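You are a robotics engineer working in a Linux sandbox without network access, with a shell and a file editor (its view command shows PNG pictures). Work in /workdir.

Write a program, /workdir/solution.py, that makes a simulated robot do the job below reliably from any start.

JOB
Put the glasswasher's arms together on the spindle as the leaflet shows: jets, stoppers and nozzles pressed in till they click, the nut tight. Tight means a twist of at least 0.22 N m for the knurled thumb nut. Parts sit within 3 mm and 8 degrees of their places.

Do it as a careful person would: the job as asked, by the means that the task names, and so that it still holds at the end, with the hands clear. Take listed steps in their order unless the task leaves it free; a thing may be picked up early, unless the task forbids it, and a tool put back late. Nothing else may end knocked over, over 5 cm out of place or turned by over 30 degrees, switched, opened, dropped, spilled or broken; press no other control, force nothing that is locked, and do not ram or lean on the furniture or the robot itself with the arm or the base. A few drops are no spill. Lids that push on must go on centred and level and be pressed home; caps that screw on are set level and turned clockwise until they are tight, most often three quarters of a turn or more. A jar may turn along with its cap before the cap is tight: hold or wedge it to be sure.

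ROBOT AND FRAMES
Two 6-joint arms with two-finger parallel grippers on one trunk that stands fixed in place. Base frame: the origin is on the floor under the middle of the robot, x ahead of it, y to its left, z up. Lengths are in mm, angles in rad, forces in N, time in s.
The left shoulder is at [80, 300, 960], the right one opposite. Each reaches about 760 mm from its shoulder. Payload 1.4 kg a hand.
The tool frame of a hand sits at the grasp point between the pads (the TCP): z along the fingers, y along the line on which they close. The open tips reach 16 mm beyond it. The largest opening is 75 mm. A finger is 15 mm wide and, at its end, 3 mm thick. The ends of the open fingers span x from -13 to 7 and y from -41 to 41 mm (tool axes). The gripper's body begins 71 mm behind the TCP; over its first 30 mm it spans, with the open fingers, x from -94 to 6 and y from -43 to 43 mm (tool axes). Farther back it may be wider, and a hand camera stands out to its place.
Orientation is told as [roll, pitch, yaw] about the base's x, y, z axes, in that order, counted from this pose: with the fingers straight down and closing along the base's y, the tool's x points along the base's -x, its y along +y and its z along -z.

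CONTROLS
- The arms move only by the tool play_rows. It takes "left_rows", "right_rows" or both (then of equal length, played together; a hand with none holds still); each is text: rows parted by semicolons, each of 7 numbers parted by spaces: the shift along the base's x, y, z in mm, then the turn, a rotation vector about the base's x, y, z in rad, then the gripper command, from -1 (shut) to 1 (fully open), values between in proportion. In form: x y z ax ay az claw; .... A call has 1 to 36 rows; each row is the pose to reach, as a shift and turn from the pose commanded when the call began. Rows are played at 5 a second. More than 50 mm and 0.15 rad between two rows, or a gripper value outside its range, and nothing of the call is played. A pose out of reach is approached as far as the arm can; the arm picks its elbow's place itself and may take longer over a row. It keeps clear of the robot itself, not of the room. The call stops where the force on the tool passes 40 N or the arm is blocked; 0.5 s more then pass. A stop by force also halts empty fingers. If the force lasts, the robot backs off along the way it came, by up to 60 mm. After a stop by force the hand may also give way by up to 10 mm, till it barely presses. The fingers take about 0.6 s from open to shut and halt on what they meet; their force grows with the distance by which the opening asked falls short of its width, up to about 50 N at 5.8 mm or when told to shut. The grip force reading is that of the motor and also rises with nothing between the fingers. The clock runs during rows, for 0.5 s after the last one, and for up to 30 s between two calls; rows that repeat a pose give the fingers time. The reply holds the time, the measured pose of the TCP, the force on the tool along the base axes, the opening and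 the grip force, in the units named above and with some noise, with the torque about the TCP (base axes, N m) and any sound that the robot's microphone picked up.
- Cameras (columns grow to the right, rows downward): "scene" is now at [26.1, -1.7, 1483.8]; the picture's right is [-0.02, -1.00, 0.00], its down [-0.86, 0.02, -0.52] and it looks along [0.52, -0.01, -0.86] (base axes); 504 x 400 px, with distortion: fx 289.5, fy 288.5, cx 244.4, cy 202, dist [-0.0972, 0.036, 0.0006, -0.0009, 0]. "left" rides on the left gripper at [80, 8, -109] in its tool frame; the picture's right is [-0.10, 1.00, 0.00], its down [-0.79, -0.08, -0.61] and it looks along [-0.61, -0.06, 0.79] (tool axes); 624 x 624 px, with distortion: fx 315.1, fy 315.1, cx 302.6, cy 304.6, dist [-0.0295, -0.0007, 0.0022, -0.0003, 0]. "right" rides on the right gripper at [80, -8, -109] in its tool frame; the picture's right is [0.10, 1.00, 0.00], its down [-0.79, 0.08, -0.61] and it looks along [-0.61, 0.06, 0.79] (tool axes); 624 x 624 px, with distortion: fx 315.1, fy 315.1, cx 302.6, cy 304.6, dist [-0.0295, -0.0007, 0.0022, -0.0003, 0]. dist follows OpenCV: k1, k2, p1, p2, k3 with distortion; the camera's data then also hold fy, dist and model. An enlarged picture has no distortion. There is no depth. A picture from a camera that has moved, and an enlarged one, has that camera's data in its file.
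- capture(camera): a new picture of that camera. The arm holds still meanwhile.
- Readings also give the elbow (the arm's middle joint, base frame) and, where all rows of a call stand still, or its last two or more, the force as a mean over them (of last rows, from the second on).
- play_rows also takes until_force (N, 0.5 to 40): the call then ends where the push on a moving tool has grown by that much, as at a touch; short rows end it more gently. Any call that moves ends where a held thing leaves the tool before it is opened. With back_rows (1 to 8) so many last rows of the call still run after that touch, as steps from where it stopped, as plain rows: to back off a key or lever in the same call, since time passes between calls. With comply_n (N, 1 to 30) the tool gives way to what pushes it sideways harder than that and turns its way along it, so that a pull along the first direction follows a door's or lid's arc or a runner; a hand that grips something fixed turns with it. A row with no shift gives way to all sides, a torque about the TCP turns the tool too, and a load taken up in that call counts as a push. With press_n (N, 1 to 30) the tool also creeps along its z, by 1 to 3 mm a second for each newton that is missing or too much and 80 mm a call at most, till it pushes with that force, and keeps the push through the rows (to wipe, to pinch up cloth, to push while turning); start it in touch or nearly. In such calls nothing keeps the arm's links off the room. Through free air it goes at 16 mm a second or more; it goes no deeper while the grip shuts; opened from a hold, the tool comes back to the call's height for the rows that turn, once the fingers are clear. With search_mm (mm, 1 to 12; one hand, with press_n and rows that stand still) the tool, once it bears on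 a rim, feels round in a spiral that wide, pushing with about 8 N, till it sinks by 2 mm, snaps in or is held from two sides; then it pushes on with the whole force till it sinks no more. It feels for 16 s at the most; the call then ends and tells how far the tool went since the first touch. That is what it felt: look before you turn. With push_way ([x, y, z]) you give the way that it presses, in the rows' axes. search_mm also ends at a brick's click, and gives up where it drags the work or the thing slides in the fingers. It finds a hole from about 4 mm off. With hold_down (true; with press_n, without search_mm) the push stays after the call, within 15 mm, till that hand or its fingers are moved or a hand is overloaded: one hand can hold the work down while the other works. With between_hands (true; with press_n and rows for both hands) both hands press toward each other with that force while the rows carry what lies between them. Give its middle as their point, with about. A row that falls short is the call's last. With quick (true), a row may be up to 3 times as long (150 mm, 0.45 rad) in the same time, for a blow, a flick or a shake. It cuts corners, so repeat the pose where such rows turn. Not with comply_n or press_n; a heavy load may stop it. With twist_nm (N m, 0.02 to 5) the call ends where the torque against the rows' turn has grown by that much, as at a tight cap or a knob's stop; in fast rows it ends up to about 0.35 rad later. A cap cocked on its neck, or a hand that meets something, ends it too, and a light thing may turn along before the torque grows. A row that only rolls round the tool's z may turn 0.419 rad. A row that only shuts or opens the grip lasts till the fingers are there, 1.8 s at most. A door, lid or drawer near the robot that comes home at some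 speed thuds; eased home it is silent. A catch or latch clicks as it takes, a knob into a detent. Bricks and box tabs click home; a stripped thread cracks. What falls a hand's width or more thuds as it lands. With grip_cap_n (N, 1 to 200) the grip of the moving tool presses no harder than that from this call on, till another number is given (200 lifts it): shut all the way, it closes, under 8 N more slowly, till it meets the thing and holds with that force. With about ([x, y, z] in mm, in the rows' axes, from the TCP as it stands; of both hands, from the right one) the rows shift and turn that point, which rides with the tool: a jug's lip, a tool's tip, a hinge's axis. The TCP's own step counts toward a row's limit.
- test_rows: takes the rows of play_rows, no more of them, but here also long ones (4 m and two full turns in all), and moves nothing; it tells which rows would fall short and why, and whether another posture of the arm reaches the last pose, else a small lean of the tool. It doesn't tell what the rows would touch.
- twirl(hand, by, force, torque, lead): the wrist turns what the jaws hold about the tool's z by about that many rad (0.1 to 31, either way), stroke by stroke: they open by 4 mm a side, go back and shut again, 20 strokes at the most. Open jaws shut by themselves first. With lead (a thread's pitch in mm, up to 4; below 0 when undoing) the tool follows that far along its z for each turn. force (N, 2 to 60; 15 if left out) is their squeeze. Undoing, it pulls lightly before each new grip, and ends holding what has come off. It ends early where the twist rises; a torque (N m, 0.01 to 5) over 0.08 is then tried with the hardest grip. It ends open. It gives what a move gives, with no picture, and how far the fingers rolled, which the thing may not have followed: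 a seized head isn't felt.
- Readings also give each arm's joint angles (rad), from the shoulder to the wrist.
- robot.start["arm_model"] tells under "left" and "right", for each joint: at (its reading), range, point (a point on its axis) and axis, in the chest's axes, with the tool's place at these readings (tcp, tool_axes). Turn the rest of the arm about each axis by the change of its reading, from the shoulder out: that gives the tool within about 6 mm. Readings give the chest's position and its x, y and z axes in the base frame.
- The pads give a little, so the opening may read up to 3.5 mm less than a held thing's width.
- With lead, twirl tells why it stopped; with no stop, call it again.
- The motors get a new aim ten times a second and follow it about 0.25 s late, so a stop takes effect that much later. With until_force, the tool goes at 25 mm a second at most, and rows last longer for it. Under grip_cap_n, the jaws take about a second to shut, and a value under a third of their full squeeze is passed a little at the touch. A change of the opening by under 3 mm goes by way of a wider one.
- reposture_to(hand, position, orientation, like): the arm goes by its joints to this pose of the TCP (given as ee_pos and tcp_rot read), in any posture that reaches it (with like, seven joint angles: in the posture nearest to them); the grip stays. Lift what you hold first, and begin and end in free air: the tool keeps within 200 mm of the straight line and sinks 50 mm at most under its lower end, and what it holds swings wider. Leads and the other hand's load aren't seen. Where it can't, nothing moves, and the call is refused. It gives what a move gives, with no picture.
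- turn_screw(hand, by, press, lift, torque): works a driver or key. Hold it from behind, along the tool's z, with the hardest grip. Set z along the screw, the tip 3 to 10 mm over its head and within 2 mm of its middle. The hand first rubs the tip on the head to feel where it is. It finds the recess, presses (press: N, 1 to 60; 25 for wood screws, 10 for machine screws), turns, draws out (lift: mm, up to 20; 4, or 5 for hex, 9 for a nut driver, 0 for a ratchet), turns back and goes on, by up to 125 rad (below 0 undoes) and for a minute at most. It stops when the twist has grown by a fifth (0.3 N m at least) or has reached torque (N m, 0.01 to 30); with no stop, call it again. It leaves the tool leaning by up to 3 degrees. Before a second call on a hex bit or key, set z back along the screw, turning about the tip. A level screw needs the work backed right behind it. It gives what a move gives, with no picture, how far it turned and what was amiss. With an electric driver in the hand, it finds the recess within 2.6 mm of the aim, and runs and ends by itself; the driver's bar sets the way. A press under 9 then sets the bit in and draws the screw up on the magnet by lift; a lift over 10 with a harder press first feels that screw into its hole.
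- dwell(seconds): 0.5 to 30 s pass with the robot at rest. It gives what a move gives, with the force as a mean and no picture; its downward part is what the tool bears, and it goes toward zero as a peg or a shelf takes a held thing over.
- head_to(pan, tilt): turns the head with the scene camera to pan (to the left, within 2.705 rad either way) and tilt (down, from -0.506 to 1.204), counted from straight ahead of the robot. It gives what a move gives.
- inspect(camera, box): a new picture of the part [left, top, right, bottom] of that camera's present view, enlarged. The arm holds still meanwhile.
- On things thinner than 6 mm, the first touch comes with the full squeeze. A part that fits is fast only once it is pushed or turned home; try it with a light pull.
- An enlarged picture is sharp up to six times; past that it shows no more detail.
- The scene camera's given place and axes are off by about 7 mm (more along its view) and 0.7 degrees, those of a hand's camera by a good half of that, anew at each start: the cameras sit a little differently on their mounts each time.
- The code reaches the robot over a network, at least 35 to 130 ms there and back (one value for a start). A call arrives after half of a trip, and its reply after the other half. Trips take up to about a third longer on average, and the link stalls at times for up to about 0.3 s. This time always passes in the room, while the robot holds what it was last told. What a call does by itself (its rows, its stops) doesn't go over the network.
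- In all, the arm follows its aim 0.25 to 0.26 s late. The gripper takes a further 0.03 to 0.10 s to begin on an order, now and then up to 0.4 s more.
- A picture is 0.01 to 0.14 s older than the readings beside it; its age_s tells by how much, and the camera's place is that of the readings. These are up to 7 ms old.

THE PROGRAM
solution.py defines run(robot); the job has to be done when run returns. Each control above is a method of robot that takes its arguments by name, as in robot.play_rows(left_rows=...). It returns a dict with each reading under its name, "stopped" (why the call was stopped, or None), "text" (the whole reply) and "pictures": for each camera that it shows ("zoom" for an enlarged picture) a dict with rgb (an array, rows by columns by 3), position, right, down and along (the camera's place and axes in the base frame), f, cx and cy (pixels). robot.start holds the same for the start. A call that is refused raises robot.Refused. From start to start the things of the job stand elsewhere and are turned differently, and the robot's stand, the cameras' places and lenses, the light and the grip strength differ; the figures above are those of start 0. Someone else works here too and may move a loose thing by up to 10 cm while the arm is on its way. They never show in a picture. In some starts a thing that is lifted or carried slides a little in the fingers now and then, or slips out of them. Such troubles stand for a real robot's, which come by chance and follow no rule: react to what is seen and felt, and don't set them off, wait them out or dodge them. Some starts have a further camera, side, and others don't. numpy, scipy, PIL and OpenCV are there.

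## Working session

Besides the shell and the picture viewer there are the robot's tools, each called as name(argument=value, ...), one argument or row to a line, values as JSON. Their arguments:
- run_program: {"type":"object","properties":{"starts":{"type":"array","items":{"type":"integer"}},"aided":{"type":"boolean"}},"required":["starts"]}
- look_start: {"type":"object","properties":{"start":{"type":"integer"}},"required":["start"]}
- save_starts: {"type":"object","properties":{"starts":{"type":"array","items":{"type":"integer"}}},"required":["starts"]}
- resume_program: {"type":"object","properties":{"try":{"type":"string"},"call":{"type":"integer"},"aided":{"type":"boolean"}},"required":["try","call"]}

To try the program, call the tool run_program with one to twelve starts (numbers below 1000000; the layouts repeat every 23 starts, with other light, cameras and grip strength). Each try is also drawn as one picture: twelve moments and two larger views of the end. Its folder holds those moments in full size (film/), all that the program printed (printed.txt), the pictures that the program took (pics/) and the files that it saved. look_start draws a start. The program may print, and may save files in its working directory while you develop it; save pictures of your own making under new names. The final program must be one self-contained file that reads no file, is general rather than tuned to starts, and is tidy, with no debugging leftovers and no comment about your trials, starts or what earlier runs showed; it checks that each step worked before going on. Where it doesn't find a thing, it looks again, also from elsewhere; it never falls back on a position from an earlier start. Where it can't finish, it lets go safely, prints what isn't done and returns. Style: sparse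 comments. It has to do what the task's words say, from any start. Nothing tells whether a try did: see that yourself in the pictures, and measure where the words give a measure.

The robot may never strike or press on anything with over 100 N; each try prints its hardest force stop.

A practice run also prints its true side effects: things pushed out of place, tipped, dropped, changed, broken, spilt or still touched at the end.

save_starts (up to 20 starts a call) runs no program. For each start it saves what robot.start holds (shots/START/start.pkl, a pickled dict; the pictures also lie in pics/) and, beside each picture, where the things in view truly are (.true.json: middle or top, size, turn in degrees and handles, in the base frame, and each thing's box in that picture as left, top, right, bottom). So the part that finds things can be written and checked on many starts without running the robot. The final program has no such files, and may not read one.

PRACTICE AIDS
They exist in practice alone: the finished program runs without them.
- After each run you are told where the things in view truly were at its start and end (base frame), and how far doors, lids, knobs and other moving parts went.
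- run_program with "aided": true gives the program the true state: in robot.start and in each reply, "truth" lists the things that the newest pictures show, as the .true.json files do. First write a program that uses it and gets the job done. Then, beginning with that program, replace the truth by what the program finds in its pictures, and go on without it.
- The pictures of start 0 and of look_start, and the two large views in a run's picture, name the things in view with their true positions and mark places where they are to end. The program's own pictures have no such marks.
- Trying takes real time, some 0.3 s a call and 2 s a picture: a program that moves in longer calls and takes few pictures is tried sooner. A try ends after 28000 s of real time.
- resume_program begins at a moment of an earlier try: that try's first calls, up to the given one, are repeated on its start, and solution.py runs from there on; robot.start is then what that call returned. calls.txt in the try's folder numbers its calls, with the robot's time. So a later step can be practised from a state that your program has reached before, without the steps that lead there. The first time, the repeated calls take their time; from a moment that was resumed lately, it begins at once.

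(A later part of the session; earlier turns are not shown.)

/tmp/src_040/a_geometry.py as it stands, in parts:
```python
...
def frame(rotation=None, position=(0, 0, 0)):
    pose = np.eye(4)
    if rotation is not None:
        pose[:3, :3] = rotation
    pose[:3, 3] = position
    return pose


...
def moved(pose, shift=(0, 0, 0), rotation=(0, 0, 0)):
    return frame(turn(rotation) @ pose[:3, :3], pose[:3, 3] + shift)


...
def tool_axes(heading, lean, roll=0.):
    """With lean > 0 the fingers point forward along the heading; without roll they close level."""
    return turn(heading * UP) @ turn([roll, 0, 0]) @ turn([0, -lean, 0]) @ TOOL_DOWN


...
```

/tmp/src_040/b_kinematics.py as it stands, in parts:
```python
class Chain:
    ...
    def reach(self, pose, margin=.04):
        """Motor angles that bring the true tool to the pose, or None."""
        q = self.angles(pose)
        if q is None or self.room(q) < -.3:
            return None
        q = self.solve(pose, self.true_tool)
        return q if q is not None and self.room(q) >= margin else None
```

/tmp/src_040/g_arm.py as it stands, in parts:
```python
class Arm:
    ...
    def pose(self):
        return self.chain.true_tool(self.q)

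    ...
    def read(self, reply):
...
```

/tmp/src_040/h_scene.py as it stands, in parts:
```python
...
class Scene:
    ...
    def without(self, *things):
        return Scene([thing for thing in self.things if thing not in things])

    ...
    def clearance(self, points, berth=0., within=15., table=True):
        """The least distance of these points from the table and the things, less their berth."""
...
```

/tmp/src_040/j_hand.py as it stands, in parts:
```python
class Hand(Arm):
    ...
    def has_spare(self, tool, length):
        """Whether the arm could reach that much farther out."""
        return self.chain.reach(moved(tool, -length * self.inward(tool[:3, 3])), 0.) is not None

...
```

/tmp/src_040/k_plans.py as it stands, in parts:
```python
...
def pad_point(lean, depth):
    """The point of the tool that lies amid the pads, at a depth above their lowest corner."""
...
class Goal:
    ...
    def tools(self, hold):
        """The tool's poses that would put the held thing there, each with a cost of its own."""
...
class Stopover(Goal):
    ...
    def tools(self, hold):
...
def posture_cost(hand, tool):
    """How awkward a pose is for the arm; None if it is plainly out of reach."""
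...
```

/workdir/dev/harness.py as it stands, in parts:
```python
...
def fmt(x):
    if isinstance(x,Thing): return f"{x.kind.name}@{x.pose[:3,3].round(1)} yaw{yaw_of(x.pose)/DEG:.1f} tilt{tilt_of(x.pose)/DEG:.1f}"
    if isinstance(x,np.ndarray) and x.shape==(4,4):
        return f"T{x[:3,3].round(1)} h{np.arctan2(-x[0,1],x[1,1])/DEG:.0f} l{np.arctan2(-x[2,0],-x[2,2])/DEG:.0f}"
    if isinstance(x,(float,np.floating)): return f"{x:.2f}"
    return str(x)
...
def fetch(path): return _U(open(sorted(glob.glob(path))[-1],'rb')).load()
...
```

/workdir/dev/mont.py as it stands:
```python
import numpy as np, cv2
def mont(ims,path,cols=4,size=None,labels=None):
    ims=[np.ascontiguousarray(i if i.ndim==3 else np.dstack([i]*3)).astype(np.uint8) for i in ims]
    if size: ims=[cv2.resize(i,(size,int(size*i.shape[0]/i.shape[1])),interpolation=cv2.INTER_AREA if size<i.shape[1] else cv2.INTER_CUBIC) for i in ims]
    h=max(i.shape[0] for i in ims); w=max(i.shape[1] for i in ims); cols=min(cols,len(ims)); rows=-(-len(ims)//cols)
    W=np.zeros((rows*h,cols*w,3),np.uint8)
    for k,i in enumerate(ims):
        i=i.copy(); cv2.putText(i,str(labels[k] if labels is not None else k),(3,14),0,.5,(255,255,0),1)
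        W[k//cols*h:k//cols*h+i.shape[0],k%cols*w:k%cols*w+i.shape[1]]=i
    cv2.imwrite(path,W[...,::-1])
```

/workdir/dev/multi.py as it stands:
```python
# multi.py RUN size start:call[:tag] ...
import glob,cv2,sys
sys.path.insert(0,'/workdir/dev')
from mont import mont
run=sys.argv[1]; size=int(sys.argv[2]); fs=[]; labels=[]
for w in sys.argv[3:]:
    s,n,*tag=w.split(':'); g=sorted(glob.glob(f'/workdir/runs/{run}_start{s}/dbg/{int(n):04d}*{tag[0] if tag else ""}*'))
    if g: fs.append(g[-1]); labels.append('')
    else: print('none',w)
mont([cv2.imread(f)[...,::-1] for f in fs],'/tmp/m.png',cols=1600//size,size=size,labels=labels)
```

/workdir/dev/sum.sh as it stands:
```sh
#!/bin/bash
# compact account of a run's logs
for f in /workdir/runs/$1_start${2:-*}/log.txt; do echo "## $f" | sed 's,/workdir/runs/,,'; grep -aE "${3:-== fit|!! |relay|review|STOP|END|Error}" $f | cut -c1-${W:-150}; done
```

```bash
cd /workdir; for s in 3 6 7 8 10 12 13 14 15 16 18 19; do echo "== $s $(grep -aE "STOP|END" runs/040_start$s/log.txt | cut -c1-150 | tr '\n' ' ')";  grep -aE "!! trouble|stray" runs/040_start$s/log.txt | sed -E 's/^\[([0-9]+).*trouble /\1 /; s/Missing\([^)]*\)/M/' | cut -c1-50 | tr '\n' ';'; echo; done; ls runs/040_start3
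```

```text
== 3 [1131 t2808 c1455] STOP abort wall time [1131 t2808 c1455] END left 1 ['nozzle'] wall 105.12 MB 229 
881 M ~~~~~~~~~^^^^^^^;909 Trouble('it lies otherwise') ~~~~~~~~~^^^^^^^;945 Trouble('no way to put it down') ~~~~~~~~~~^^^;
== 6 [736 t1621 c282] END left 0 [] wall 56.87 MB 230 
399 Trouble('no way to put it down') ~~~~~~~~~~^^^;
== 7 [866 t1904 c295] END left 0 [] wall 64.77 MB 230 
380 Trouble('no way to put it down') ~~~~~~~~~~^^^;383 M stopped = self.send(aims[1:] + aims[-1:] * r;424 Trouble('no way to put it down') ~~~~~~~~~~^^^;444 Trouble('no way to put it down') ~~~~~~~~~~^^^;468 M stopped = self.send(aims[1:] + aims[-1:] * r;
== 8 [758 t1631 c259] END left 0 [] wall 56.62 MB 230 

== 10 [1139 t2618 c549] END left 0 [] wall 90.13 MB 237 
139 Trouble('it is not amid the pads') ~~~~~~~~~^^;144 Trouble('it lies otherwise') ~~~~~~~~~^^^^^^^;160 Trouble('it is not amid the pads') ~~~~~~~~~^^;182 M ~~~~~~~~~~~~~^^^^^^^^^^^^^^^^^^^^^^^^^^^^^;437 M ~~~~~~~~~~~~~^^^^^^^^^^^^^^^^^^^^^^^^^^^^^;558 Trouble('it does not go in') ~~~~~~~~~~~~^^^^^;658 Trouble('it does not go in') ~~~~~~~~~~~~^^^^^;728 Trouble('no way to put it down') ~~~~~~~~~~^^^;
== 12 [958 t2224 c483] END left 0 [] wall 75.98 MB 229 
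86 M ~~~~~~~~~^^^^^^^;440 M stopped = self.send(aims[1:] + aims[-1:] * r;747 M stopped = self.send(aims[1:] + aims[-1:] * r;777 Trouble('it lies otherwise') ~~~~~~~~~^^^^^^^;789 Trouble('no way to put it down') ~~~~~~~~~~^^^;
== 13 [750 t1628 c249] END left 0 [] wall 57.33 MB 230 
405 M stopped = self.send(aims[1:] + aims[-1:] * r;
== 14 [1005 t2393 c561] END left 0 [] wall 81.76 MB 235 
113 M stopped = self.send(aims[1:] + aims[-1:] * r;198 M stopped = self.send(aims[1:] + aims[-1:] * r;303 M ~~~~~~~~~^^^^^^^;351 Trouble('it lies otherwise') ~~~~~~~~~^^^^^^^;625 Trouble('it is not amid the pads') ~~~~~~~~~^^;
== 15 [899 t2000 c433] END left 0 [] wall 70.00 MB 233 
503 Trouble('no way to put it down') ~~~~~~~~~~^^^;
== 16 [907 t2200 c546] END left 0 [] wall 74.38 MB 234 
111 Trouble('no way to put it down') ~~~~~~~~~~^^^;134 M ~~~~~~~~~^^^^^^^;166 M ~~~~~~~~~^^^^^^^;205 M ~~~~~~~~~^^^^^^^;508 M stopped = self.send(aims[1:] + aims[-1:] * r;
== 18 [839 t1913 c393] END left 0 [] wall 65.75 MB 239 
93 Trouble('no way to put it down') ~~~~~~~~~~^^^^;140 Trouble('no way to put it down') ~~~~~~~~~~^^^;145 M ~~~~~~~~~~~~~~~~^^^^^^;457 Trouble('no way to put it down') ~~~~~~~~~~^^^;466 M ~~~~~~~~~~~~~^^^^^^^^^^^^;513 Trouble('it is not amid the pads') ~~~~~~~~~^^;
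== 19 [755 t1615 c244] END left 0 [] wall 57.74 MB 233 

arr
calls.txt
dbg
film
film.png
keep
lags.pkl
log.txt
pics
printed.txt
solution.py
```

```bash
cd /workdir; W=170 dev/sum.sh 040 3 "== fit|!! |relay|review|STOP|END|Error|drag|strokes" | tail -50
```

```text
## 040_start3/log.txt
[56 t102 c75] == fit bush [589.54   4.17 759.5 ] 2.99
[78 t182 c86] relay blue jet@[581.7 -80.1 744.8] yaw0.0 tilt0.0 T[ 435. -120.  740.] h-0 l-180 0.79
[99 t230 c94] == fit wash arm [589.54   4.17 771.5 ] 4.03
[128 t313 c121] == fit blue jet [589.76 -45.83 790.9 ] 0.76
[159 t373 c126] == fit blue jet [589.31  54.17 790.9 ] 0.76
[199 t456 c137] == fit blue jet [589.9  -78.83 790.9 ] 0.77
[241 t542 c147] == fit blue jet [589.17  87.17 790.9 ] 1.96
[283 t628 c160] == fit yellow jet [ 590.05 -111.83  790.9 ] 0.76
[307 t679 c167] == fit yellow jet [589.02 120.17 790.9 ] 0.76
[332 t731 c174] == fit stopper [ 590.2  -144.83  790.5 ] 0.41
[358 t782 c180] == fit stopper [588.87 153.17 790.5 ] 8.98
[390 t857 c192] == fit sleeve [589.54   4.17 793.5 ] 1.22
[415 t909 c199] == fit rinse arm [589.54   4.17 823.5 ] 2.09
[442 t969 c209] == fit bush [589.54   4.17 841.5 ] 1.41
[462 t1012 c217] == fit nut [589.54   4.17 853.5 ] 1.22
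[555 t1208 c244] strokes right 42.00 65.00 -5.00 30.00
[789 t1725 c283] == fit nozzle [529.04   3.9  840.5 ] 0.76
[819 t1782 c286] == fit nozzle [650.04   4.44 840.5 ] 2.79
[844 t1831 c292] == fit nozzle [473.54   3.65 840.5 ] 1.72
[871 t1886 c321] relay nozzle@[480.1 -38.4 740. ] yaw0.0 tilt0.0 None None
[871 t1886 c387] relay nozzle@[480.1 -38.4 740. ] yaw0.0 tilt0.0 None None
[871 t1886 c408] drag right nozzle@[480.1 -38.4 740. ] yaw0.0 tilt0.0 T[475.1 -43.4 776.2] h45 l45 [-30.31 -17.5    0.  ]
[879 t1935 c409]   dragged [-41.44 -24.24 -10.87] [ 2.21  1.43 -1.73]
[881 t1939 c409] !! trouble Missing(<<run_path>.Thing object at 0x7fe250aea5f0>) ~~~~~~~~~^^^^^^^
[881 t1939 c409] !! recover Missing nozzle@[479.8 -38.5 739.8] yaw-0.0 tilt0.1
[903 t1979 c415] review nozzle@[458.4 -52.9 747. ] yaw-171.5 tilt90.6 0.50 lacking []
[903 t1979 c458] relay nozzle@[458.4 -52.9 747. ] yaw-171.5 tilt90.6 T[385.5 -75.  747. ] h180 l90 5.46
[909 t2022 c460] !! trouble Trouble('it lies otherwise') ~~~~~~~~~^^^^^^^
[909 t2022 c460] !! recover Trouble it lies otherwise
[911 t2028 c549] relay nozzle@[479.6 -43.5 747.2] yaw5.3 tilt90.5 T[383.  -68.3 747. ] h-140 l90 5.33
[932 t2100 c614] relay nozzle@[380.8 -72.5 747.3] yaw-139.0 tilt89.2 T[383.  -68.3 747. ] h-140 l90 3.39
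[945 t2160 c619] !! trouble Trouble('no way to put it down') ~~~~~~~~~~^^^^^^^^^^^^
[945 t2160 c619] !! recover Trouble no way to put it down
[955 t2179 c709] relay nozzle@[383.  -71.  748.4] yaw45.2 tilt91.0 T[383.  -68.3 747. ] h-140 l90 3.76
[973 t2240 c790] relay nozzle@[382.8 -68.2 747.1] yaw30.8 tilt90.4 T[383.  -68.3 747. ] h-140 l90 4.71
[994 t2310 c902] relay nozzle@[383.5 -66.1 746.8] yaw-149.4 tilt89.8 T[385.5 -75.  747. ] h180 l90 5.41
[1014 t2379 c987] relay nozzle@[387.3 -76.2 747.3] yaw6.9 tilt91.4 T[385.5 -75.  747. ] h180 l90 3.77
[1031 t2441 c1060] relay nozzle@[387.8 -71.4 747.6] yaw46.5 tilt90.0 T[383.  -68.3 747. ] h-140 l90 3.61
[1048 t2498 c1130] relay nozzle@[383.1 -68.7 747.2] yaw52.2 tilt90.4 T[383.  -68.3 747. ] h-140 l90 4.78
[1068 t2566 c1212] relay nozzle@[384.2 -67.  746.9] yaw53.2 tilt90.2 T[383.  -68.3 747. ] h-140 l90 5.39
[1090 t2640 c1302] relay nozzle@[384.1 -68.3 746.8] yaw-127.3 tilt89.4 T[383.  -68.3 747. ] h-140 l90 5.41
[1110 t2710 c1379] relay nozzle@[384.2 -68.5 747.1] yaw35.3 tilt90.4 T[383.  -68.3 747. ] h-140 l90 5.53
[1130 t2776 c1455] relay nozzle@[381.9 -68.  747.3] yaw45.3 tilt91.5 T[383.  -68.3 747. ] h-140 l90 5.78
[1131 t2808 c1455] STOP abort wall time
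[1131 t2808 c1455] END left 1 ['nozzle'] wall 105.12 MB 229
```

```bash
cd /workdir && cat src/b_kinematics.py | sed -n 1,140p; for d in runs/036_start* runs/040_start*; do echo -n "$(basename $d | sed s/.*start//): "; grep -a -m1 "== fit bush" $d/log.txt | sed 's/.*bush//' | cut -c1-22 | tr '\n' ' '; done
```

```text
class Chain:
    """An arm's kinematics as the motors tell it, and a fitted model of the true arm."""

    HOME = vec(0, 0, np.pi / 2, np.pi / 2, np.pi / 2, 0)
    # Errors: a shift and turn before each joint, the camera's mount, sag, and each joint's play.
    MEAN = np.r_[0, 0, 0, 0, -.85 * DEG, 0, 0, 0, 0, 0, .3 * DEG, 0, np.zeros(30),
                 vec(.03, .01, .48, .9) * DEG, vec(-.17, -.05, -.01, -.05, -.09, -.08) * DEG]
    SPREAD = np.r_[(np.array([[10, 5, 3, .15, .45, .35], [.4, .3, .5, .1, .45, .1], [.4, .3, .5, .1, .4, .1],
                              [.6, .3, .4, .1, 2.6, .1], [.3, .3, .4, 1.5, .1, .1], [.3, .3, .5, .5, .1, 2.9],
                              [2.8, 2.8, 2.6, .3, .3, .3]]) * [1, 1, 1, DEG, DEG, DEG]).ravel(),
                   vec(.02, .02, .15, .25) * DEG, np.full(6, .03 * DEG)]

    def __init__(self, model, chest):
        self.at = np.array(model["at"])[JOINTS]
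        self.limits = np.array(model["range"])[JOINTS]
        self.points = np.array(model["point"])[JOINTS] + chest
        self.axes = unit(np.array(model["axis"])[JOINTS])
        self.tool = frame(nearest_rotation(np.array(model["tool_axes"]).T), np.array(model["tcp"]) + chest)
        self.tool, self.axes, self.points = self.walk(self.HOME)[:3]
        self.at = self.HOME
        self.shoulder = self.points[0]
        self.errors = self.MEAN.copy()
        self.grip = np.eye(4)  # the fingers' true frame within the flange's tool frame

    def walk(self, q, links=None):
        rotation, shift = np.eye(3), np.zeros(3)
        axes, points, frames = [], [], []
        for j in range(6):
            p = self.points[j]
            frames.append(rotation)
            if links is not None:
                step = turn(links[j, 3:])
                shift = shift + rotation @ (links[j, :3] + p - step @ p)
                rotation = rotation @ step
            axes.append(rotation @ self.axes[j])
            points.append(rotation @ p + shift)
            step = turn(self.axes[j] * (q[j] - self.at[j]))
            shift = shift + rotation @ (p - step @ p)
            rotation = rotation @ step
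        return frame(rotation, shift) @ self.tool, np.array(axes), np.array(points), frames

    def forward(self, q):
        return self.walk(q)[0]

    def weight_moments(self, q):
        tool, axes, p, _ = self.walk(q)
        masses = [(1, 1.4, (p[1] + p[2]) / 2), (2, 1.1, (p[2] + p[3]) / 2), (4, .8, (p[3] + p[5]) / 2),
                  (5, .9, apply(tool, [-44, 0, -110]))]
        moments = np.zeros(6)
        for last, mass, centre in masses:
            lever = centre - p[:last + 1]
            moments[:last + 1] += mass * 9.81e-3 * (axes[:last + 1, 1] * lever[:, 0] - axes[:last + 1, 0] * lever[:, 1])
        return moments[1:5]

    def true_walk(self, q, play):
        bent = q + self.errors[46:] * play
        bent[1:5] += self.errors[42:46] * self.weight_moments(q)
        return self.walk(bent, self.errors[:36].reshape(6, 6))

    def true_tool(self, q, play=0.):
        return self.true_walk(q, play)[0] @ self.grip

    def true_camera(self, picture):
        """The camera's true pose and its derivatives by the errors."""
        q = picture.joints
        tool, axes, points, frames = self.true_walk(q, picture.play)
        mount = inverse(self.forward(q)) @ picture.read
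        pose = tool @ moved(mount, self.errors[36:39], self.errors[39:42])
        blocks = []
        for axes_j, origin in zip(frames + [tool[:3, :3]], [*points, pose[:3, 3]]):
            blocks.append(np.block([[axes_j, skew(origin - pose[:3, 3]) @ axes_j], [np.zeros((3, 3)), axes_j]]))
        by_joint = np.c_[np.cross(axes, pose[:3, 3] - points), axes].T
        blocks += [by_joint[:, 1:5] * self.weight_moments(q), by_joint * picture.play]
        return pose, np.hstack(blocks)

    def place(self, picture):
        picture.pose = self.true_camera(picture)[0]
        picture.tool = self.true_tool(picture.joints, picture.play)

    def rebase(self, change):
        """Carries the whole true arm along with a change of the world's frame."""
        pivot = self.points[0]
        self.errors[:3] = apply(change, pivot + self.errors[:3]) - pivot
        self.errors[3:6] = turn_of(change[:3, :3] @ turn(self.errors[3:6]))

    def angles(self, pose):
        """Closed-form angles of the elbow-up posture for an ideal arm, or None."""
        p = self.points
        offset = apply(inverse(self.tool), [p[5, 0], p[5, 1], p[4, 2]])
        wrist = apply(pose, offset) - self.shoulder
        bearing = np.arctan2(wrist[1], wrist[0])
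        axes = turn(-bearing * UP) @ pose[:3, :3]
        pitch = np.arctan2(axes[0, 2], -axes[2, 2])
        drop = p[3, 2] - p[4, 2]
        u = norm(wrist[:2]) - drop * np.sin(pitch) - (p[1, 0] - p[0, 0])
        v = wrist[2] + drop * np.cos(pitch) - (p[1, 2] - p[0, 2])
        upper, fore = norm(p[2] - p[1]), norm(p[3] - p[2])
        bend = (u * u + v * v - upper ** 2 - fore ** 2) / (2 * upper * fore)
        if abs(bend) > 1.06:
            return None
        bend = np.arccos(np.clip(bend, -1, 1))
        shoulder = np.arctan2(u, v) - np.arctan2(fore * np.sin(bend), upper + fore * np.cos(bend))
        elbow = bend + np.arcsin((p[3, 2] - p[2, 2]) / fore)
        across = np.arcsin(np.clip(axes[1, 2], -1, 1))
        rest = turn([-across, 0, 0]) @ turn([0, pitch, 0]) @ axes
        signs = np.sign(self.axes.sum(1))
        return vec(bearing * signs[0], shoulder, elbow, np.pi - pitch - shoulder - elbow,
                   np.pi / 2 + across * signs[4], np.arctan2(-rest[0, 1], rest[1, 1]) * signs[5])

    def solve(self, pose, forward=None):
        """Angles at which the given forward map, by default the motors' own, yields the pose."""
        forward = forward or self.forward
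        aim = pose
        for _ in range(8):
            q = self.angles(aim)
            if q is None:
                return None
            miss = inverse(forward(q)) @ pose
            if norm(miss[:3, 3]) < .03 and np.trace(miss) > 4 - 1e-7:
                return q
            aim = aim @ miss
        return q if norm(miss[:3, 3]) < .5 else None

    def room(self, q):
        """Least distance of any joint from its end or from the stretched elbow."""
        return min((q - self.limits[:, 0]).min(), (self.limits[:, 1] - q).min(), q[2] - .45)

    def reach(self, pose, margin=.04):
        """Motor angles that bring the true tool to the pose, or None."""
        q = self.angles(pose)
        if q is None or self.room(q) < -.3:
            return None
        q = self.solve(pose, self.true_tool)
        return q if q is not None and self.room(q) >= margin else None
0:  [544.1  -44.98 759.5  1:  [545.96  47.67 759.5  11:  [552.77  -4.99 759.5  15:  [557.45  53.87 759.5  17:  [538.55   8.14 759.5  2:  [544.71 -55.88 759.5  4:  [538.15 -48.16 759.5  5:  [ 492.71 -202.7   759 7:  [547.48  -7.58 759.5  9:  [ 540.16 -153.23  759 10:  [536.5    1.77 759.5  12:  [544.97   1.2  759.5  13:  [547.95 -50.63 759.5  14:  [545.39 -52.19 759.5  15:  [558.2   54.13 759.5  16:  [545.04 -98.16 759.5  18:  [538.06 -52.1  759.5  19:  [538.03 -47.59 759.5  3:  [589.54   4.17 759.5  6:  [541.43 -54.11 759.5  7:  [546.93  -7.12 759.5  8:  [544.92  40.62 759.5  
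```

```bash
cd /workdir && ls runs/040_start3/keep | tr '\n' ' ' | cut -c1-900; cat > /tmp/t1.py <<'EOF'
exec(open('/workdir/dev/lib.py').read())
j=fetch('runs/040_start3/keep/0871_step.pkl')
seat=[s for s in j.seats if not s.done][0]
print(seat.pose[:3,3])
for h in j.hands:
  for lean in (45,49,52,55,58,62,66):
    out=[]
    for hd in np.arange(-45,46,5):
        axes=tool_axes(hd*DEG,lean*DEG); tool=frame(axes,seat.pose[:3,3]+12.9*UP-axes@pad_point(lean*DEG,4.6))
        q=h.chain.reach(tool,-.25)
        if q is not None: out.append((round(q[2],3),hd,h.has_spare(tool,10),h.has_spare(tool,5),round(h.clearance(j.scene,tool,21,q),1)))
    print(h.side,lean,max(out) if out else None)
EOF
time python3 /tmp/t1.py
```

```text
0056_step.pkl 0056_survey.pkl 0077_step.pkl 0078_step.pkl 0099_step.pkl 0127_step.pkl 0128_step.pkl 0158_step.pkl 0159_step.pkl 0188_step.pkl 0199_step.pkl 0230_step.pkl 0241_step.pkl 0272_step.pkl 0283_step.pkl 0306_step.pkl 0307_step.pkl 0331_step.pkl 0332_step.pkl 0357_step.pkl 0358_step.pkl 0389_step.pkl 0390_step.pkl 0414_step.pkl 0415_step.pkl 0441_step.pkl 0442_step.pkl 0461_step.pkl 0462_step.pkl 0555_step.pkl 0789_step.pkl 0818_step.pkl 0819_step.pkl 0843_step.pkl 0844_step.pkl 0870_step.pkl 0871_step.pkl 0881_step.pkl 0903_review.pkl 0903_step.pkl 0909_step.pkl 0911_step.pkl 0932_step.pkl 0945_step.pkl 0955_step.pkl 0973_step.pkl 0994_step.pkl 1014_step.pkl 1031_step.pkl 1048_step.pkl 1068_step.pkl 1090_step.pkl 1110_step.pkl 1130_step.pkl 
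[705.53   4.68 840.5 ]
right 45 None
right 49 None
right 52 None
right 55 None
right 58 (np.float64(0.546), np.int64(25), False, False, np.float64(4.4))
right 62 (np.float64(0.777), np.int64(25), True, True, np.float64(4.6))
right 66 (np.float64(0.922), np.int64(25), True, True, np.float64(3.4))
left 45 None
left 49 None
left 52 None
left 55 None
left 58 (np.float64(0.578), np.int64(-25), False, False, np.float64(4.4))
left 62 (np.float64(0.795), np.int64(-25), True, True, np.float64(4.6))
left 66 (np.float64(0.935), np.int64(-25), True, True, np.float64(2.8))
real	0m3.242s
user	0m2.635s
sys	0m0.154s
```

```bash
cd /workdir && cat dev/seg.sh; p(){ echo "## $1"; grep -aE "== fit|relay|grip |hold |carry|!! t|wider" runs/040_start$1/log.txt | awk -v a=$2 -v b=$3 '{n=substr($1,2)+0} n>=a&&n<=b' | cut -c1-165; }; p 6 385 412; p 7 365 470; p 10 715 745; p 12 770 800; p 15 485 520; p 16 95 112; p 18 78 146; p 18 440 468
```

```text
#!/bin/bash
# seg.sh RUN_START lo hi [egrep pattern]
awk -F'[][ ]' -v a=$2 -v b=$3 '$2>=a && $2<=b' /workdir/runs/$1/log.txt | sed -E "s/ t[0-9]* c[0-9]*\]/]/; s/reply (play_rows|reposture_to|dwell) //; s/ +/ /g; s/\[ /[/g; s/ \]/]/g; s/~+\^+//" | grep -aE "${4:-.}" | cut -c1-${W:-130}
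## 6
[399 t849 c209] hold rinse arm 0.68 [ 0.45  0.14 -0.11] [-1.22 -0.47  0.05]
[399 t849 c209] !! trouble Trouble('no way to put it down') ~~~~~~~~~~^^^^^^^^^^^^^^^^^
[401 t854 c209] carry T[352.5 195.6 761.3] h-7 l37 drop 0.00
[403 t858 c210] hold rinse arm 0.76 [ 0.37 -0.04 -0.22] [-0.4  -0.13  0.22]
[410 t871 c212] == fit rinse arm [541.43 -54.11 823.5 ] 1.84
[410 t871 c212] grip right rinse arm@[360.8 194.  739.4] yaw0.2 tilt0.1 T[355.2 191.5 759.7] h24 l30 open 48.00 lift [ 0.  0. 40.]
## 7
[369 t815 c186] == fit rinse arm [546.93  -7.12 823.5 ] 1.67
[369 t815 c186] grip left rinse arm@[486.5 305.2 739.5] yaw-5.9 tilt0.1 T[480.7 307.1 759.9] h-18 l30 open 48.00 lift [ 0.  0. 40.]
[380 t839 c189] hold rinse arm 0.72 [ 0.24 -0.07 -0.75] [-0.93 -1.15  0.31]
[380 t839 c190] !! trouble Trouble('no way to put it down') ~~~~~~~~~~^^^^^^^^^^^^^^^^^
[382 t844 c190] carry T[353.3 121.4 760.3] h-12 l29 drop 0.00
[383 t847 c190] !! trouble Missing(<<run_path>.Thing object at 0x7f3478ad4830>) stopped = self.send(aims[1:] + aims[-1:] * rest, **options)
[410 t896 c197] == fit rinse arm [546.93  -7.12 823.5 ] 1.65
[410 t896 c197] grip left rinse arm@[386.4 241.  739.2] yaw9.2 tilt0.2 T[380.4 241.3 759.6] h-3 l30 open 48.00 lift [ 0.  0. 40.]
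[424 t929 c201] hold rinse arm 0.74 [ 0.62  0.14 -0.17] [-1.47 -1.14  0.42]
[424 t929 c201] !! trouble Trouble('no way to put it down') ~~~~~~~~~~^^^^^^^^^^^^^^^^^
[426 t934 c202] carry T[353.5 121.1 760.8] h-13 l29 drop 0.00
[428 t937 c202] hold rinse arm 0.76 [ 0.44  0.26 -0.24] [-0.6   0.15  0.07]
[434 t948 c205] == fit rinse arm [546.93  -7.12 823.5 ] 1.67
[434 t948 c205] grip left rinse arm@[359.4 121.5 738.9] yaw-0.4 tilt0.1 T[353.4 122.8 759.2] h-12 l30 open 48.00 lift [ 0.  0. 40.]
[444 t966 c208] hold rinse arm 0.71 [ 0.44 -0.03 -0.38] [-0.78 -0.76  0.72]
[444 t966 c208] !! trouble Trouble('no way to put it down') ~~~~~~~~~~^^^^^^^^^^^^^^^^^
[446 t971 c208] carry T[352.9 121.4 760.3] h-12 l29 drop 0.00
[448 t973 c209] hold rinse arm 0.75 [ 0.48  0.27 -0.01] [-0.83  0.29  0.06]
[454 t984 c212] == fit rinse arm [546.93  -7.12 823.5 ] 1.79
[454 t984 c212] grip right rinse arm@[359.1 120.2 738.9] yaw-0.2 tilt0.1 T[353.2 118.5 759.3] h17 l30 open 48.00 lift [ 0.  0. 40.]
[467 t1016 c216] hold rinse arm 0.69 [-0.03  0.05 -0.5 ] [0.46 0.12 0.3 ]
[467 t1016 c216] carry T[542.1  -8.5 843.1] h16 l30 drop 0.00
[468 t1021 c217] !! trouble Missing(<<run_path>.Thing object at 0x7f34787089f0>) stopped = self.send(aims[1:] + aims[-1:] * rest, **options)
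## 10
[718 t1642 c409] == fit rinse arm [536.5    1.77 823.5 ] 1.34
[718 t1642 c409] grip left rinse arm@[489.4 328.4 739.2] yaw1.6 tilt0.1 T[455.  327.5 759.9] h2 l22 open 27.40 lift [ 0.  0. 40.]
[728 t1663 c411] hold rinse arm 0.86 [ 0.61  0.31 -0.79] [-1.42 -0.81  0.09]
[728 t1663 c411] !! trouble Trouble('no way to put it down') ~~~~~~~~~~^^^^^^^^^^^^^^^^^
[730 t1667 c411] carry T[385.8 224.5 762.7] h-0 l22 drop 0.00
[732 t1670 c411] hold rinse arm 0.85 [-0.32  0.16  0.26] [ 0.26  1.05 -0.17]
[738 t1680 c415] == fit rinse arm [536.5    1.77 823.5 ] 1.36
[738 t1680 c415] grip left rinse arm@[418.7 225.5 740. ] yaw-0.1 tilt0.2 T[384.3 225.5 760.7] h-0 l22 open 27.40 lift [ 0.  0. 40.]
## 12
[771 t1768 c373] == fit nozzle [605.47   1.33 840.5 ] 1.71
[771 t1768 c373] grip right nozzle@[ 699.4 -258.5  739.1] yaw-0.0 tilt0.0 T[ 692.4 -258.5  762.9] h-0 l45 open 28.00 lift [ 0.  0. 40.]
[777 t1786 c374] !! trouble Trouble('it lies otherwise') ~~~~~~~~~^^^^^^^
[779 t1791 c376] relay nozzle@[ 407.8 -380.   740. ] yaw0.0 tilt0.0 None None
[779 t1791 c381] relay nozzle@[ 651.1 -305.3  746.6] yaw-155.0 tilt89.7 T[ 330. -105.  740.] h-0 l-180 8.06
[779 t1791 c381] grip right nozzle@[ 651.1 -305.3  746.6] yaw-155.0 tilt89.7 T[ 630.9 -308.2  757. ] h8 l45 open 20.00 lift [ 0.  0. 40.]
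[789 t1814 c383] hold nozzle 0.69 [0.11 0.29 1.9 ] [-0.01  1.41 -0.09]
[789 t1814 c385] !! trouble Trouble('no way to put it down') ~~~~~~~~~~^^^^^^^^^^^^
[791 t1820 c389] carry T[ 632.  -306.1  756.6] h0 l47 drop 10.00
[793 t1826 c390] hold nozzle 0.66 [ 0.01  0.02 -0.15] [-0.    0.23  0.02]
[799 t1837 c392] relay nozzle@[ 407.8 -380.   740. ] yaw0.0 tilt0.0 None None
[799 t1837 c399] relay nozzle@[ 652.8 -305.3  747.3] yaw-170.7 tilt88.6 T[ 330. -105.  740.] h-0 l-180 7.69
[799 t1837 c399] grip right nozzle@[ 652.8 -305.3  747.3] yaw-170.7 tilt88.6 T[ 632.3 -305.4  758. ] h0 l45 open 28.00 lift [ 0.  0. 40.]
## 15
[486 t1107 c350] hold sleeve 0.83 [0.16 0.02 0.03] [0.2  0.08 0.02]
[493 t1122 c353] == fit rinse arm [558.2   54.13 823.5 ] 1.31
[493 t1122 c353] grip left rinse arm@[535.3 362.9 739.1] yaw0.3 tilt0.0 T[530.9 363.8 759.7] h-12 l22 open 48.00 lift [ 0.  0. 40.]
[503 t1143 c356] hold rinse arm 0.81 [0.12 0.   0.09] [-0.86 -0.14  0.26]
[503 t1143 c356] !! trouble Trouble('no way to put it down') ~~~~~~~~~~^^^^^^^^^^^^^^^^^
[505 t1148 c356] carry T[370.7 180.8 760.2] h-12 l21 drop 0.00
[507 t1153 c357] hold rinse arm 0.78 [ 0.06 -0.02 -0.11] [-0.4   0.26 -0.12]
[513 t1164 c361] == fit rinse arm [558.2   54.13 823.5 ] 1.30
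[513 t1164 c361] grip left rinse arm@[375.  179.9 740. ] yaw-0.2 tilt0.1 T[370.6 180.8 760.6] h-12 l22 open 48.00 lift [ 0.  0. 40.]
## 16
[98 t229 c99] relay nozzle@[585.1 -88.7 745.2] yaw-0.0 tilt0.1 None None
[98 t229 c124] relay nozzle@[585.1 -88.7 745.2] yaw-0.0 tilt0.1 T[510. 315. 740.] h-0 l-180 4.17
[98 t229 c124] grip left nozzle@[585.1 -88.7 745.2] yaw-0.0 tilt0.1 T[581.2 -81.3 768.1] h-30 l45 open 28.00 lift [ 0.  0. 40.]
[111 t285 c127]   wider 0.23 0.85
[111 t285 c127] hold nozzle 0.85 [ 1.95 -0.52  1.3 ] [22.15 -9.84 -1.31]
[111 t285 c127] !! trouble Trouble('no way to put it down') ~~~~~~~~~~^^^^^^^^^^^^
## 18
[80 t183 c93] relay yellow jet@[495.9 -47.4 745.3] yaw-0.0 tilt0.0 None None
[80 t183 c113] relay yellow jet@[495.9 -47.4 745.3] yaw-0.0 tilt0.0 T[420. 330. 740.] h-0 l-180 1.77
[80 t183 c113] grip left yellow jet@[495.9 -47.4 745.3] yaw-0.0 tilt0.0 T[491.5 -45.  770.3] h60 l-12 open 30.00 lift [ 0.  0. 40.]
[93 t236 c116]   wider 0.55 0.79
[93 t236 c116] hold yellow jet 0.79 [ 0.61  0.71 -1.96] [10.38 12.34  1.23]
[93 t236 c116] !! trouble Trouble('no way to put it down') ~~~~~~~~~~^^^^^^^^^^^^
[95 t242 c116] carry T[491.9 -44.5 772.8] h60 l-15 drop 0.00
[97 t244 c116] hold yellow jet 0.85 [-0.08 -0.09  0.02] [ 1.75 -0.79  0.53]
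[103 t255 c123] relay yellow jet@[492.6 -46.8 744.6] yaw0.0 tilt0.1 T[420. 330. 740.] h-0 l-180 5.18
[103 t255 c123] grip left yellow jet@[492.6 -46.8 744.6] yaw0.0 tilt0.1 T[492.9 -45.3 771. ] h75 l-22 open 22.00 lift [ 0.  0. 40.]
[115 t282 c125] hold yellow jet 0.71 [-0.75 -0.17 -3.43] [ 5.77 -1.32  0.04]
[115 t282 c125] carry T[422.1 332.3 769.5] h60 l-28 drop 0.00
[117 t289 c126] hold yellow jet 0.79 [-0.17  0.43 -1.37] [ 0.48 -0.39 -0.03]
[123 t300 c134] relay nozzle@[ 539.  -170.2  744.7] yaw0.0 tilt0.0 T[ 405. -315.  740.] h-0 l-180 2.34
[123 t300 c134] grip right nozzle@[ 539.  -170.2  744.7] yaw0.0 tilt0.0 T[ 539.  -172.4  769. ] h90 l-0 open 20.00 lift [ 0.  0. 40.]
[140 t341 c138]   wider 0.54 0.75
[140 t341 c138] hold nozzle 0.75 [-0.19  0.36  3.63] [ 0.78 10.62 -0.05]
[140 t341 c138] !! trouble Trouble('no way to put it down') ~~~~~~~~~~^^^^^^^^^^^^
[145 t354 c139] !! trouble Missing(<<run_path>.Thing object at 0x7f32d68f25f0>) ~~~~~~~~~~~~~~~~^^^^^^
## 18
[443 t1027 c305] relay sleeve@[603.7 348.4 752.2] yaw75.9 tilt89.1 T[375. 150. 740.] h-0 l-180 5.44
[443 t1027 c305] grip left sleeve@[603.7 348.4 752.2] yaw75.9 tilt89.1 T[604.8 352.7 762. ] h75 l45 open 39.00 lift [ 0.  0. 40.]
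[457 t1068 c315]   wider 0.43 0.43
[457 t1068 c315] hold sleeve 0.43 [-0.04 -0.09  0.55] [ 2.94 -1.13 -0.06]
[457 t1068 c315] !! trouble Trouble('no way to put it down') ~~~~~~~~~~^^^^^^^^^^^^
[459 t1075 c315] carry T[588.3 371.4 761. ] h15 l42 drop 0.00
[461 t1078 c318]   wider 0.43 0.44
[461 t1078 c318] hold sleeve 0.43 [0.03 0.01 0.11] [ 0.2  -0.77 -0.01]
[466 t1090 c321] !! trouble Missing(<<run_path>.Thing object at 0x7f32d6903350>) ~~~~~~~~~~~~~^^^^^^^^^^^^
```

```bash
cd /workdir && cat > /tmp/t1.py <<'EOF'
exec(open('/workdir/dev/lib.py').read())
for s,n in ((6,399),(7,380),(10,728),(15,503)):
    j=fetch(f'runs/040_start{s}/keep/{n:04d}_step.pkl'); h=j.active; seat=[x for x in j.seats if not x.done][0]; goal=seat.goal
    others=j.scene.without(h.held)
    for c,tool in goal.tools(h.hold):
        if posture_cost(h,tool) is None: continue
        out=[]
        for height in np.linspace(goal.rise,0,int(goal.rise/9)+1):
            pose=moved(tool,height*UP); q=h.chain.reach(pose)
            out.append(None if q is None else round(h.clearance(others,pose,h.width+2*goal.play,q),1))
        print(s,fmt(tool),out,h.has_spare(tool,10),h.width)
EOF
python3 /tmp/t1.py; cat src/c_shapes.py
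```

```text
6 T[533.9 -53.5 844.8] h-8 l37 [None, np.float64(15.0), np.float64(15.0), np.float64(15.0), np.float64(15.0), np.float64(14.4), np.float64(14.1), np.float64(9.3)] True 34.0
7 T[540.2  -5.7 843.8] h-13 l29 [None, np.float64(15.0), np.float64(15.0), np.float64(15.0), np.float64(15.0), np.float64(14.5), np.float64(14.3), np.float64(9.0)] True 34.0
10 T[502.3   1.2 846.2] h-0 l22 [None, np.float64(15.0), np.float64(15.0), np.float64(15.0), np.float64(15.0), np.float64(14.0), np.float64(11.6), np.float64(9.9)] True 13.4
15 T[553.9  54.9 843.7] h-12 l21 [None, np.float64(15.0), np.float64(15.0), np.float64(15.0), np.float64(15.0), np.float64(14.4), np.float64(14.1), np.float64(8.7)] True 34.0


class Solid:
    """A convex piece of a thing, with the circles on it that show as edges."""

    def __init__(self, points, colour, rims=()):
        self.points, self.colour, self.rims, self.fine_rims = np.asarray(points, float), colour, list(rims), []
        self.planes = np.unique(ConvexHull(self.points).equations.round(5), axis=0)
        self.low, self.high = self.points.min(0), self.points.max(0)
        self.centre = (self.low + self.high) / 2
        self.radius = norm(self.points - self.centre).max()
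        self.round = False

    def crossing(self, eye, points):
        """Where each ray from the eye enters the solid (1 at the point itself); inf for a miss."""
        rays = points - eye
        entry = np.full(len(points), np.inf)
        reach = rays @ (self.centre - eye)
        near = (norm(self.centre - eye) ** 2 - self.radius ** 2) * (rays * rays).sum(1) < reach * reach
        if near.any():
            slope = rays[near] @ self.planes[:, :3].T
            t = -(self.planes[:, :3] @ eye + self.planes[:, 3]) / np.where(np.abs(slope) < 1e-9, 1e-9, slope)
            first, last = np.where(slope < 0, t, -np.inf).max(1), np.where(slope >= 0, t, np.inf).min(1)
            entry[near] = np.where((first < last) & (last > 0), first, np.inf)
        return entry

    def distance(self, points):
        """Each point's distance from the box or upright cylinder round the solid; negative inside."""
        off, half = points - self.centre, (self.high - self.low) / 2
        if self.round:
            off, half = np.c_[np.hypot(off[:, 0], off[:, 1]), off[:, 2]], half[1:]
        beyond = np.abs(off) - half
        return norm(np.maximum(beyond, 0)) + np.minimum(beyond.max(1), 0)

    def skin(self, spacing):
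        """Points all over the surface."""
        points = []
        for a, b, c in self.points[ConvexHull(self.points).simplices]:
            count = int(max(norm(a - b), norm(b - c), norm(c - a)) / spacing * 1.5) + 1
            u, v = np.array([(i, j) for i in range(count + 1) for j in range(count + 1 - i)]).T / count
            points.append(a + u[:, None] * (b - a) + v[:, None] * (c - a))
        points = np.vstack(points)
        points = points[np.argsort(-norm(points - self.centre))]
        return points[np.unique(np.floor(points / spacing), axis=0, return_index=True)[1]]


def circle(radius, z, x=0., y=0., count=40):
    angles = np.arange(count) * 2 * np.pi / count
    return np.c_[x + radius * np.cos(angles), y + radius * np.sin(angles), np.full(count, z)]


def lathe(profile, colour, x=0., y=0., rims=()):
    """A solid of revolution from (radius, height) pairs; rims are such pairs too."""
    solid = Solid(np.vstack([circle(r, z, x, y) for r, z in profile]), colour, [(r, z, x, y) for r, z in rims])
    solid.round = True
    return solid


def disc(radius, low, high, colour, x=0., bore=None, chamfer=1.4, bevel=.6):
    profile = [(radius - bevel, low), (radius, low + bevel), (radius, high - bevel), (radius - bevel, high)]
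    solid = lathe(profile, colour, x, rims=[(bore, high - chamfer)] if bore else [])
    if bore:
        solid.fine_rims = [(bore + chamfer, high, x, 0), (radius - bevel / 2, high - bevel / 2, x, 0)]
    return solid


def box(xs, ys, zs, colour):
    return Solid([(x, y, z) for x in xs for y in ys for z in zs], colour)


def bar(corners, low, high, bevel, colour):
    """A prism with rounded edges; corners outline a quarter of it."""
    levels = [(end + way * bevel * rise, bevel * cut) for end, way in ((low, 1), (high, -1))
              for rise, cut in ((0, 1), (.29, .29), (1, 0))]
    return Solid([((x - cut) * i, (y - cut) * j, z) for x, y in corners for i in (-1, 1) for j in (-1, 1)
                  for z, cut in levels], colour)
```

```bash
cd /workdir && W=170 dev/seg.sh 040_start10 125 215 "== fit|relay|grip |hold |carry|!! t|wider|measure|at grasp|other|review|stage"; W=170 dev/seg.sh 040_start10 420 440 "== fit|relay|grip |hold |carry|!! t|wider|measure|at grasp|other|review|closed"
```

```text
[128] measure nozzle@[548.5 -144.9 766.7] yaw0.0 tilt180.0 0.96 [1.65 -0.71 0.13] [-0.01 0.02 0.] True
[129] stage 0.55 [0.01 1.34 1.]
[130] stage 0.20 [-1.08 1.01 5.7]
[131] stage 0 [-1.72 1.98 12.69]
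[138] at grasp [-2.51 4.14 10.99] [3.88 1.19 -0.61]
[139] other 0.68 0.67
[139] other 0.68 0.66
[139] measure nozzle@[550.2 -145.6 766.8] yaw0.0 tilt180.0 0.68 [-0.85 3.29 -0.64] [-0.09 -0. 0.] True
[139] !! trouble Trouble('it is not amid the pads') 
[141] relay nozzle@[549.3 -142.3 766.2] yaw0.0 tilt179.9 None None
[141] relay nozzle@[549.3 -142.3 766.2] yaw0.0 tilt179.9 T[383. -66.7 747.] h140 l90 12.14
[141] grip right nozzle@[549.3 -142.3 766.2] yaw0.0 tilt179.9 T[549.4 -152.8 766.7] h90 l49 open 20.00 lift [0. 0. 40.]
[144] other 0.57 0.92
[144] measure nozzle@[549.3 -142.3 766.2] yaw0.0 tilt179.9 0.92 [1.05 -1.68 -21.56] [-179.97 -0. -0.05] True
[144] !! trouble Trouble('it lies otherwise') 
[144] !! recover Trouble it lies otherwise
[146] relay nozzle@[550.4 -144. 744.6] yaw0.0 tilt0.1 None None
[146] relay nozzle@[550.4 -144. 744.6] yaw0.0 tilt0.1 T[435. -135. 740.] h-0 l-180 2.09
[146] grip right nozzle@[550.4 -144. 744.6] yaw0.0 tilt0.1 T[550.6 -144.7 768.9] h-75 l-0 open 28.00 lift [0. 0. 40.]
[149] measure nozzle@[550.4 -144. 744.6] yaw0.0 tilt0.1 0.75 [-0.27 -0.85 0.24] [0.01 -0.01 -0.] True
[150] stage 0.55 [-11.7 3.61 -1.51]
[151] stage 0.20 [-11.74 3.11 9.6]
[152] stage 0 [-12.13 3.87 16.16]
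[159] at grasp [-12.26 4.25 16.32] [1.87 2.58 0.45]
[160] measure nozzle@[550.1 -144.8 744.8] yaw0.0 tilt0.1 0.80 [-0.5 1.17 -0.42] [0. -0.02 -0.] True
[160] !! trouble Trouble('it is not amid the pads') 
[162] relay nozzle@[549.6 -143.6 744.4] yaw0.0 tilt0.1 None None
[162] relay nozzle@[549.6 -143.6 744.4] yaw0.0 tilt0.1 T[435. -135. 740.] h-0 l-180 4.85
[162] grip right nozzle@[549.6 -143.6 744.4] yaw0.0 tilt0.1 T[544.5 -146.7 768.7] h-90 l-12 open 20.00 lift [0. 0. 40.]
[165] measure nozzle@[549.6 -143.6 744.4] yaw0.0 tilt0.1 0.83 [0.04 -1.44 0.15] [0.01 0.02 0.] True
[166] stage 0.55 [-1.04 0.2 -8.14]
[167] stage 0.20 [-5.51 -0.99 -7.64]
[168] stage 0 [-0.79 -0.17 -3.03]
[170] at grasp [-0.76 -0.24 -0.59] [0.33 0.23 -0.02]
[171] other 0.66 0.66
[171] other 0.66 0.67
[171] measure nozzle@[549.7 -145.1 744.6] yaw0.0 tilt0.1 0.66 [-0.81 0.29 -0.38] [0.01 0.01 -0.] True
[174] wider 0.53 0.67
[174] hold nozzle 0.67 [1.2 0.1 -1.88] [-11.82 3.56 -5.18]
[174] carry T[439.6 -139.9 766.2] h-45 l-25 drop 0.00
[176] hold nozzle 0.73 [0.11 -0.18 -0.51] [-0.25 -0.23 0.]
[182] other 0.28 0.24
[182] other 0.28 0.42
[182] measure nozzle@[435. -135. 740.] yaw0.0 tilt0.0 0.28 [2.32 -4.42 0.19] [0.01 -0.04 0.] False
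[182] !! trouble Missing(<<run_path>.Thing object at 0x7f1676f66c90>) 
[203] review nozzle@[429.7 -139. 747.4] yaw178.9 tilt90.2 0.60 lacking []
[203] == fit wash arm [536.5 1.77 771.5] 2.24
[203] grip left wash arm@[503.6 253.7 740.] yaw-1.8 tilt0.1 T[461.6 255. 759.9] h-2 l38 open 48.00 lift [0. 0. 40.]
[206] measure wash arm@[503.6 253.7 740.] yaw-1.8 tilt0.1 0.67 [-0.2 0.68 -0.56] [0.02 0.18 0.05] True
[207] stage 0.55 [-1.75 -0.41 -0.6]
[208] stage 0.20 [-1.6 -0.32 -1.25]
[209] stage 0 [-1.83 -0.28 -1.62]
[211] at grasp [-1.21 0.3 -0.88] [-0.06 0.33 -0.25]
[212] measure wash arm@[503.4 254.4 739.5] yaw-1.7 tilt0.3 0.63 [0.59 -0.37 -0.28] [-0.01 -0.06 -0.01] True
[215] hold wash arm 0.69 [0.23 0.1 -0.08] [0.08 0.01 -0.27]
[215] carry T[536.4 46.1 790.8] h-90 l38 drop 0.00
[426] at grasp [-1.69 -0.21 -0.55] [0.11 0.28 -0.02]
[427] other 0.30 0.37
[427] other 0.30 0.27
[427] measure stopper@[391.2 -416.8 749.8] yaw-79.2 tilt90.7 0.30 [-0.54 0.52 -0.54] [-2. -0.58 -1.32] True
[428] closed 19.60 52.60 width 20.90
[430] wider 0.32 0.30
[430] hold stopper 0.32 [0.18 -0.09 -0.22] [1.26 0.39 0.01]
[430] carry T[367.3 -94.4 760.5] h-30 l-34 drop 0.00
[432] wider 0.30 0.30
[432] hold stopper 0.30 [0.12 0.01 -0.05] [0.56 1.05 0.02]
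[437] other 0.28 0.34
[437] other 0.28 0.29
[437] measure stopper@[360. -90. 740.] yaw0.0 tilt0.0 0.28 [1.52 -0.37 -0.26] [0.01 0.04 -0.] False
[437] !! trouble Missing(<<run_path>.Thing object at 0x7f1677206f90>) 
```

```bash
cd /workdir && W=200 dev/seg.sh 040_start10 118 161 | head -40; python3 dev/multi.py 040 400 10:128 10:139 10:144 10:149 10:160 10:165 10:171 10:174
```

```text
[118] lower 8.00 [-3.73 0.6 4.87] [0.53 0.56 -0.58] F [0.33 0.57 1.88]
[119] lower -1.50 [0.16 -1.17 -0.87] [-0.08 -0.46 -0.51] F [-1.47 -0.06 4.17]
[122] measure nozzle@[345. 135. 740.] yaw0.0 tilt0.0 0.92 [0.45 -0.87 0.38] [0.03 -0.02 0.] True
[122] relay nozzle@[548.5 -144.9 766.7] yaw0.0 tilt180.0 None None
[122] relay nozzle@[548.5 -144.9 766.7] yaw0.0 tilt180.0 T[412. 98.3 747.] h40 l90 5.82
[122] grip right nozzle@[548.5 -144.9 766.7] yaw0.0 tilt180.0 T[548.5 -149.3 769.6] h-90 l-22 open 28.00 lift [0. 0. 40.]
[128] measure nozzle@[548.5 -144.9 766.7] yaw0.0 tilt180.0 0.96 [1.65 -0.71 0.13] [-0.01 0.02 0.] True
[129] stage 0.55 [0.01 1.34 1.]
[130] stage 0.20 [-1.08 1.01 5.7]
[131] stage 0 [-1.72 1.98 12.69]
[138] at grasp [-2.51 4.14 10.99] [3.88 1.19 -0.61]
[139] other 0.68 0.67
[139] other 0.68 0.66
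[139] measure nozzle@[550.2 -145.6 766.8] yaw0.0 tilt180.0 0.68 [-0.85 3.29 -0.64] [-0.09 -0. 0.] True
[139] !! trouble Trouble('it is not amid the pads') 
[139] !! recover Trouble it is not amid the pads
[141] relay nozzle@[549.3 -142.3 766.2] yaw0.0 tilt179.9 None None
[141] relay nozzle@[549.3 -142.3 766.2] yaw0.0 tilt179.9 T[383. -66.7 747.] h140 l90 12.14
[141] grip right nozzle@[549.3 -142.3 766.2] yaw0.0 tilt179.9 T[549.4 -152.8 766.7] h90 l49 open 20.00 lift [0. 0. 40.]
[144] other 0.57 0.92
[144] measure nozzle@[549.3 -142.3 766.2] yaw0.0 tilt179.9 0.92 [1.05 -1.68 -21.56] [-179.97 -0. -0.05] True
[144] !! trouble Trouble('it lies otherwise') 
[144] !! recover Trouble it lies otherwise
[146] relay nozzle@[550.4 -144. 744.6] yaw0.0 tilt0.1 None None
[146] relay nozzle@[550.4 -144. 744.6] yaw0.0 tilt0.1 T[435. -135. 740.] h-0 l-180 2.09
[146] grip right nozzle@[550.4 -144. 744.6] yaw0.0 tilt0.1 T[550.6 -144.7 768.9] h-75 l-0 open 28.00 lift [0. 0. 40.]
[149] measure nozzle@[550.4 -144. 744.6] yaw0.0 tilt0.1 0.75 [-0.27 -0.85 0.24] [0.01 -0.01 -0.] True
[150] stage 0.55 [-11.7 3.61 -1.51]
[151] stage 0.20 [-11.74 3.11 9.6]
[152] stage 0 [-12.13 3.87 16.16]
[159] at grasp [-12.26 4.25 16.32] [1.87 2.58 0.45]
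[160] measure nozzle@[550.1 -144.8 744.8] yaw0.0 tilt0.1 0.80 [-0.5 1.17 -0.42] [0. -0.02 -0.] True
[160] !! trouble Trouble('it is not amid the pads') 
[160] !! recover Trouble it is not amid the pads
```

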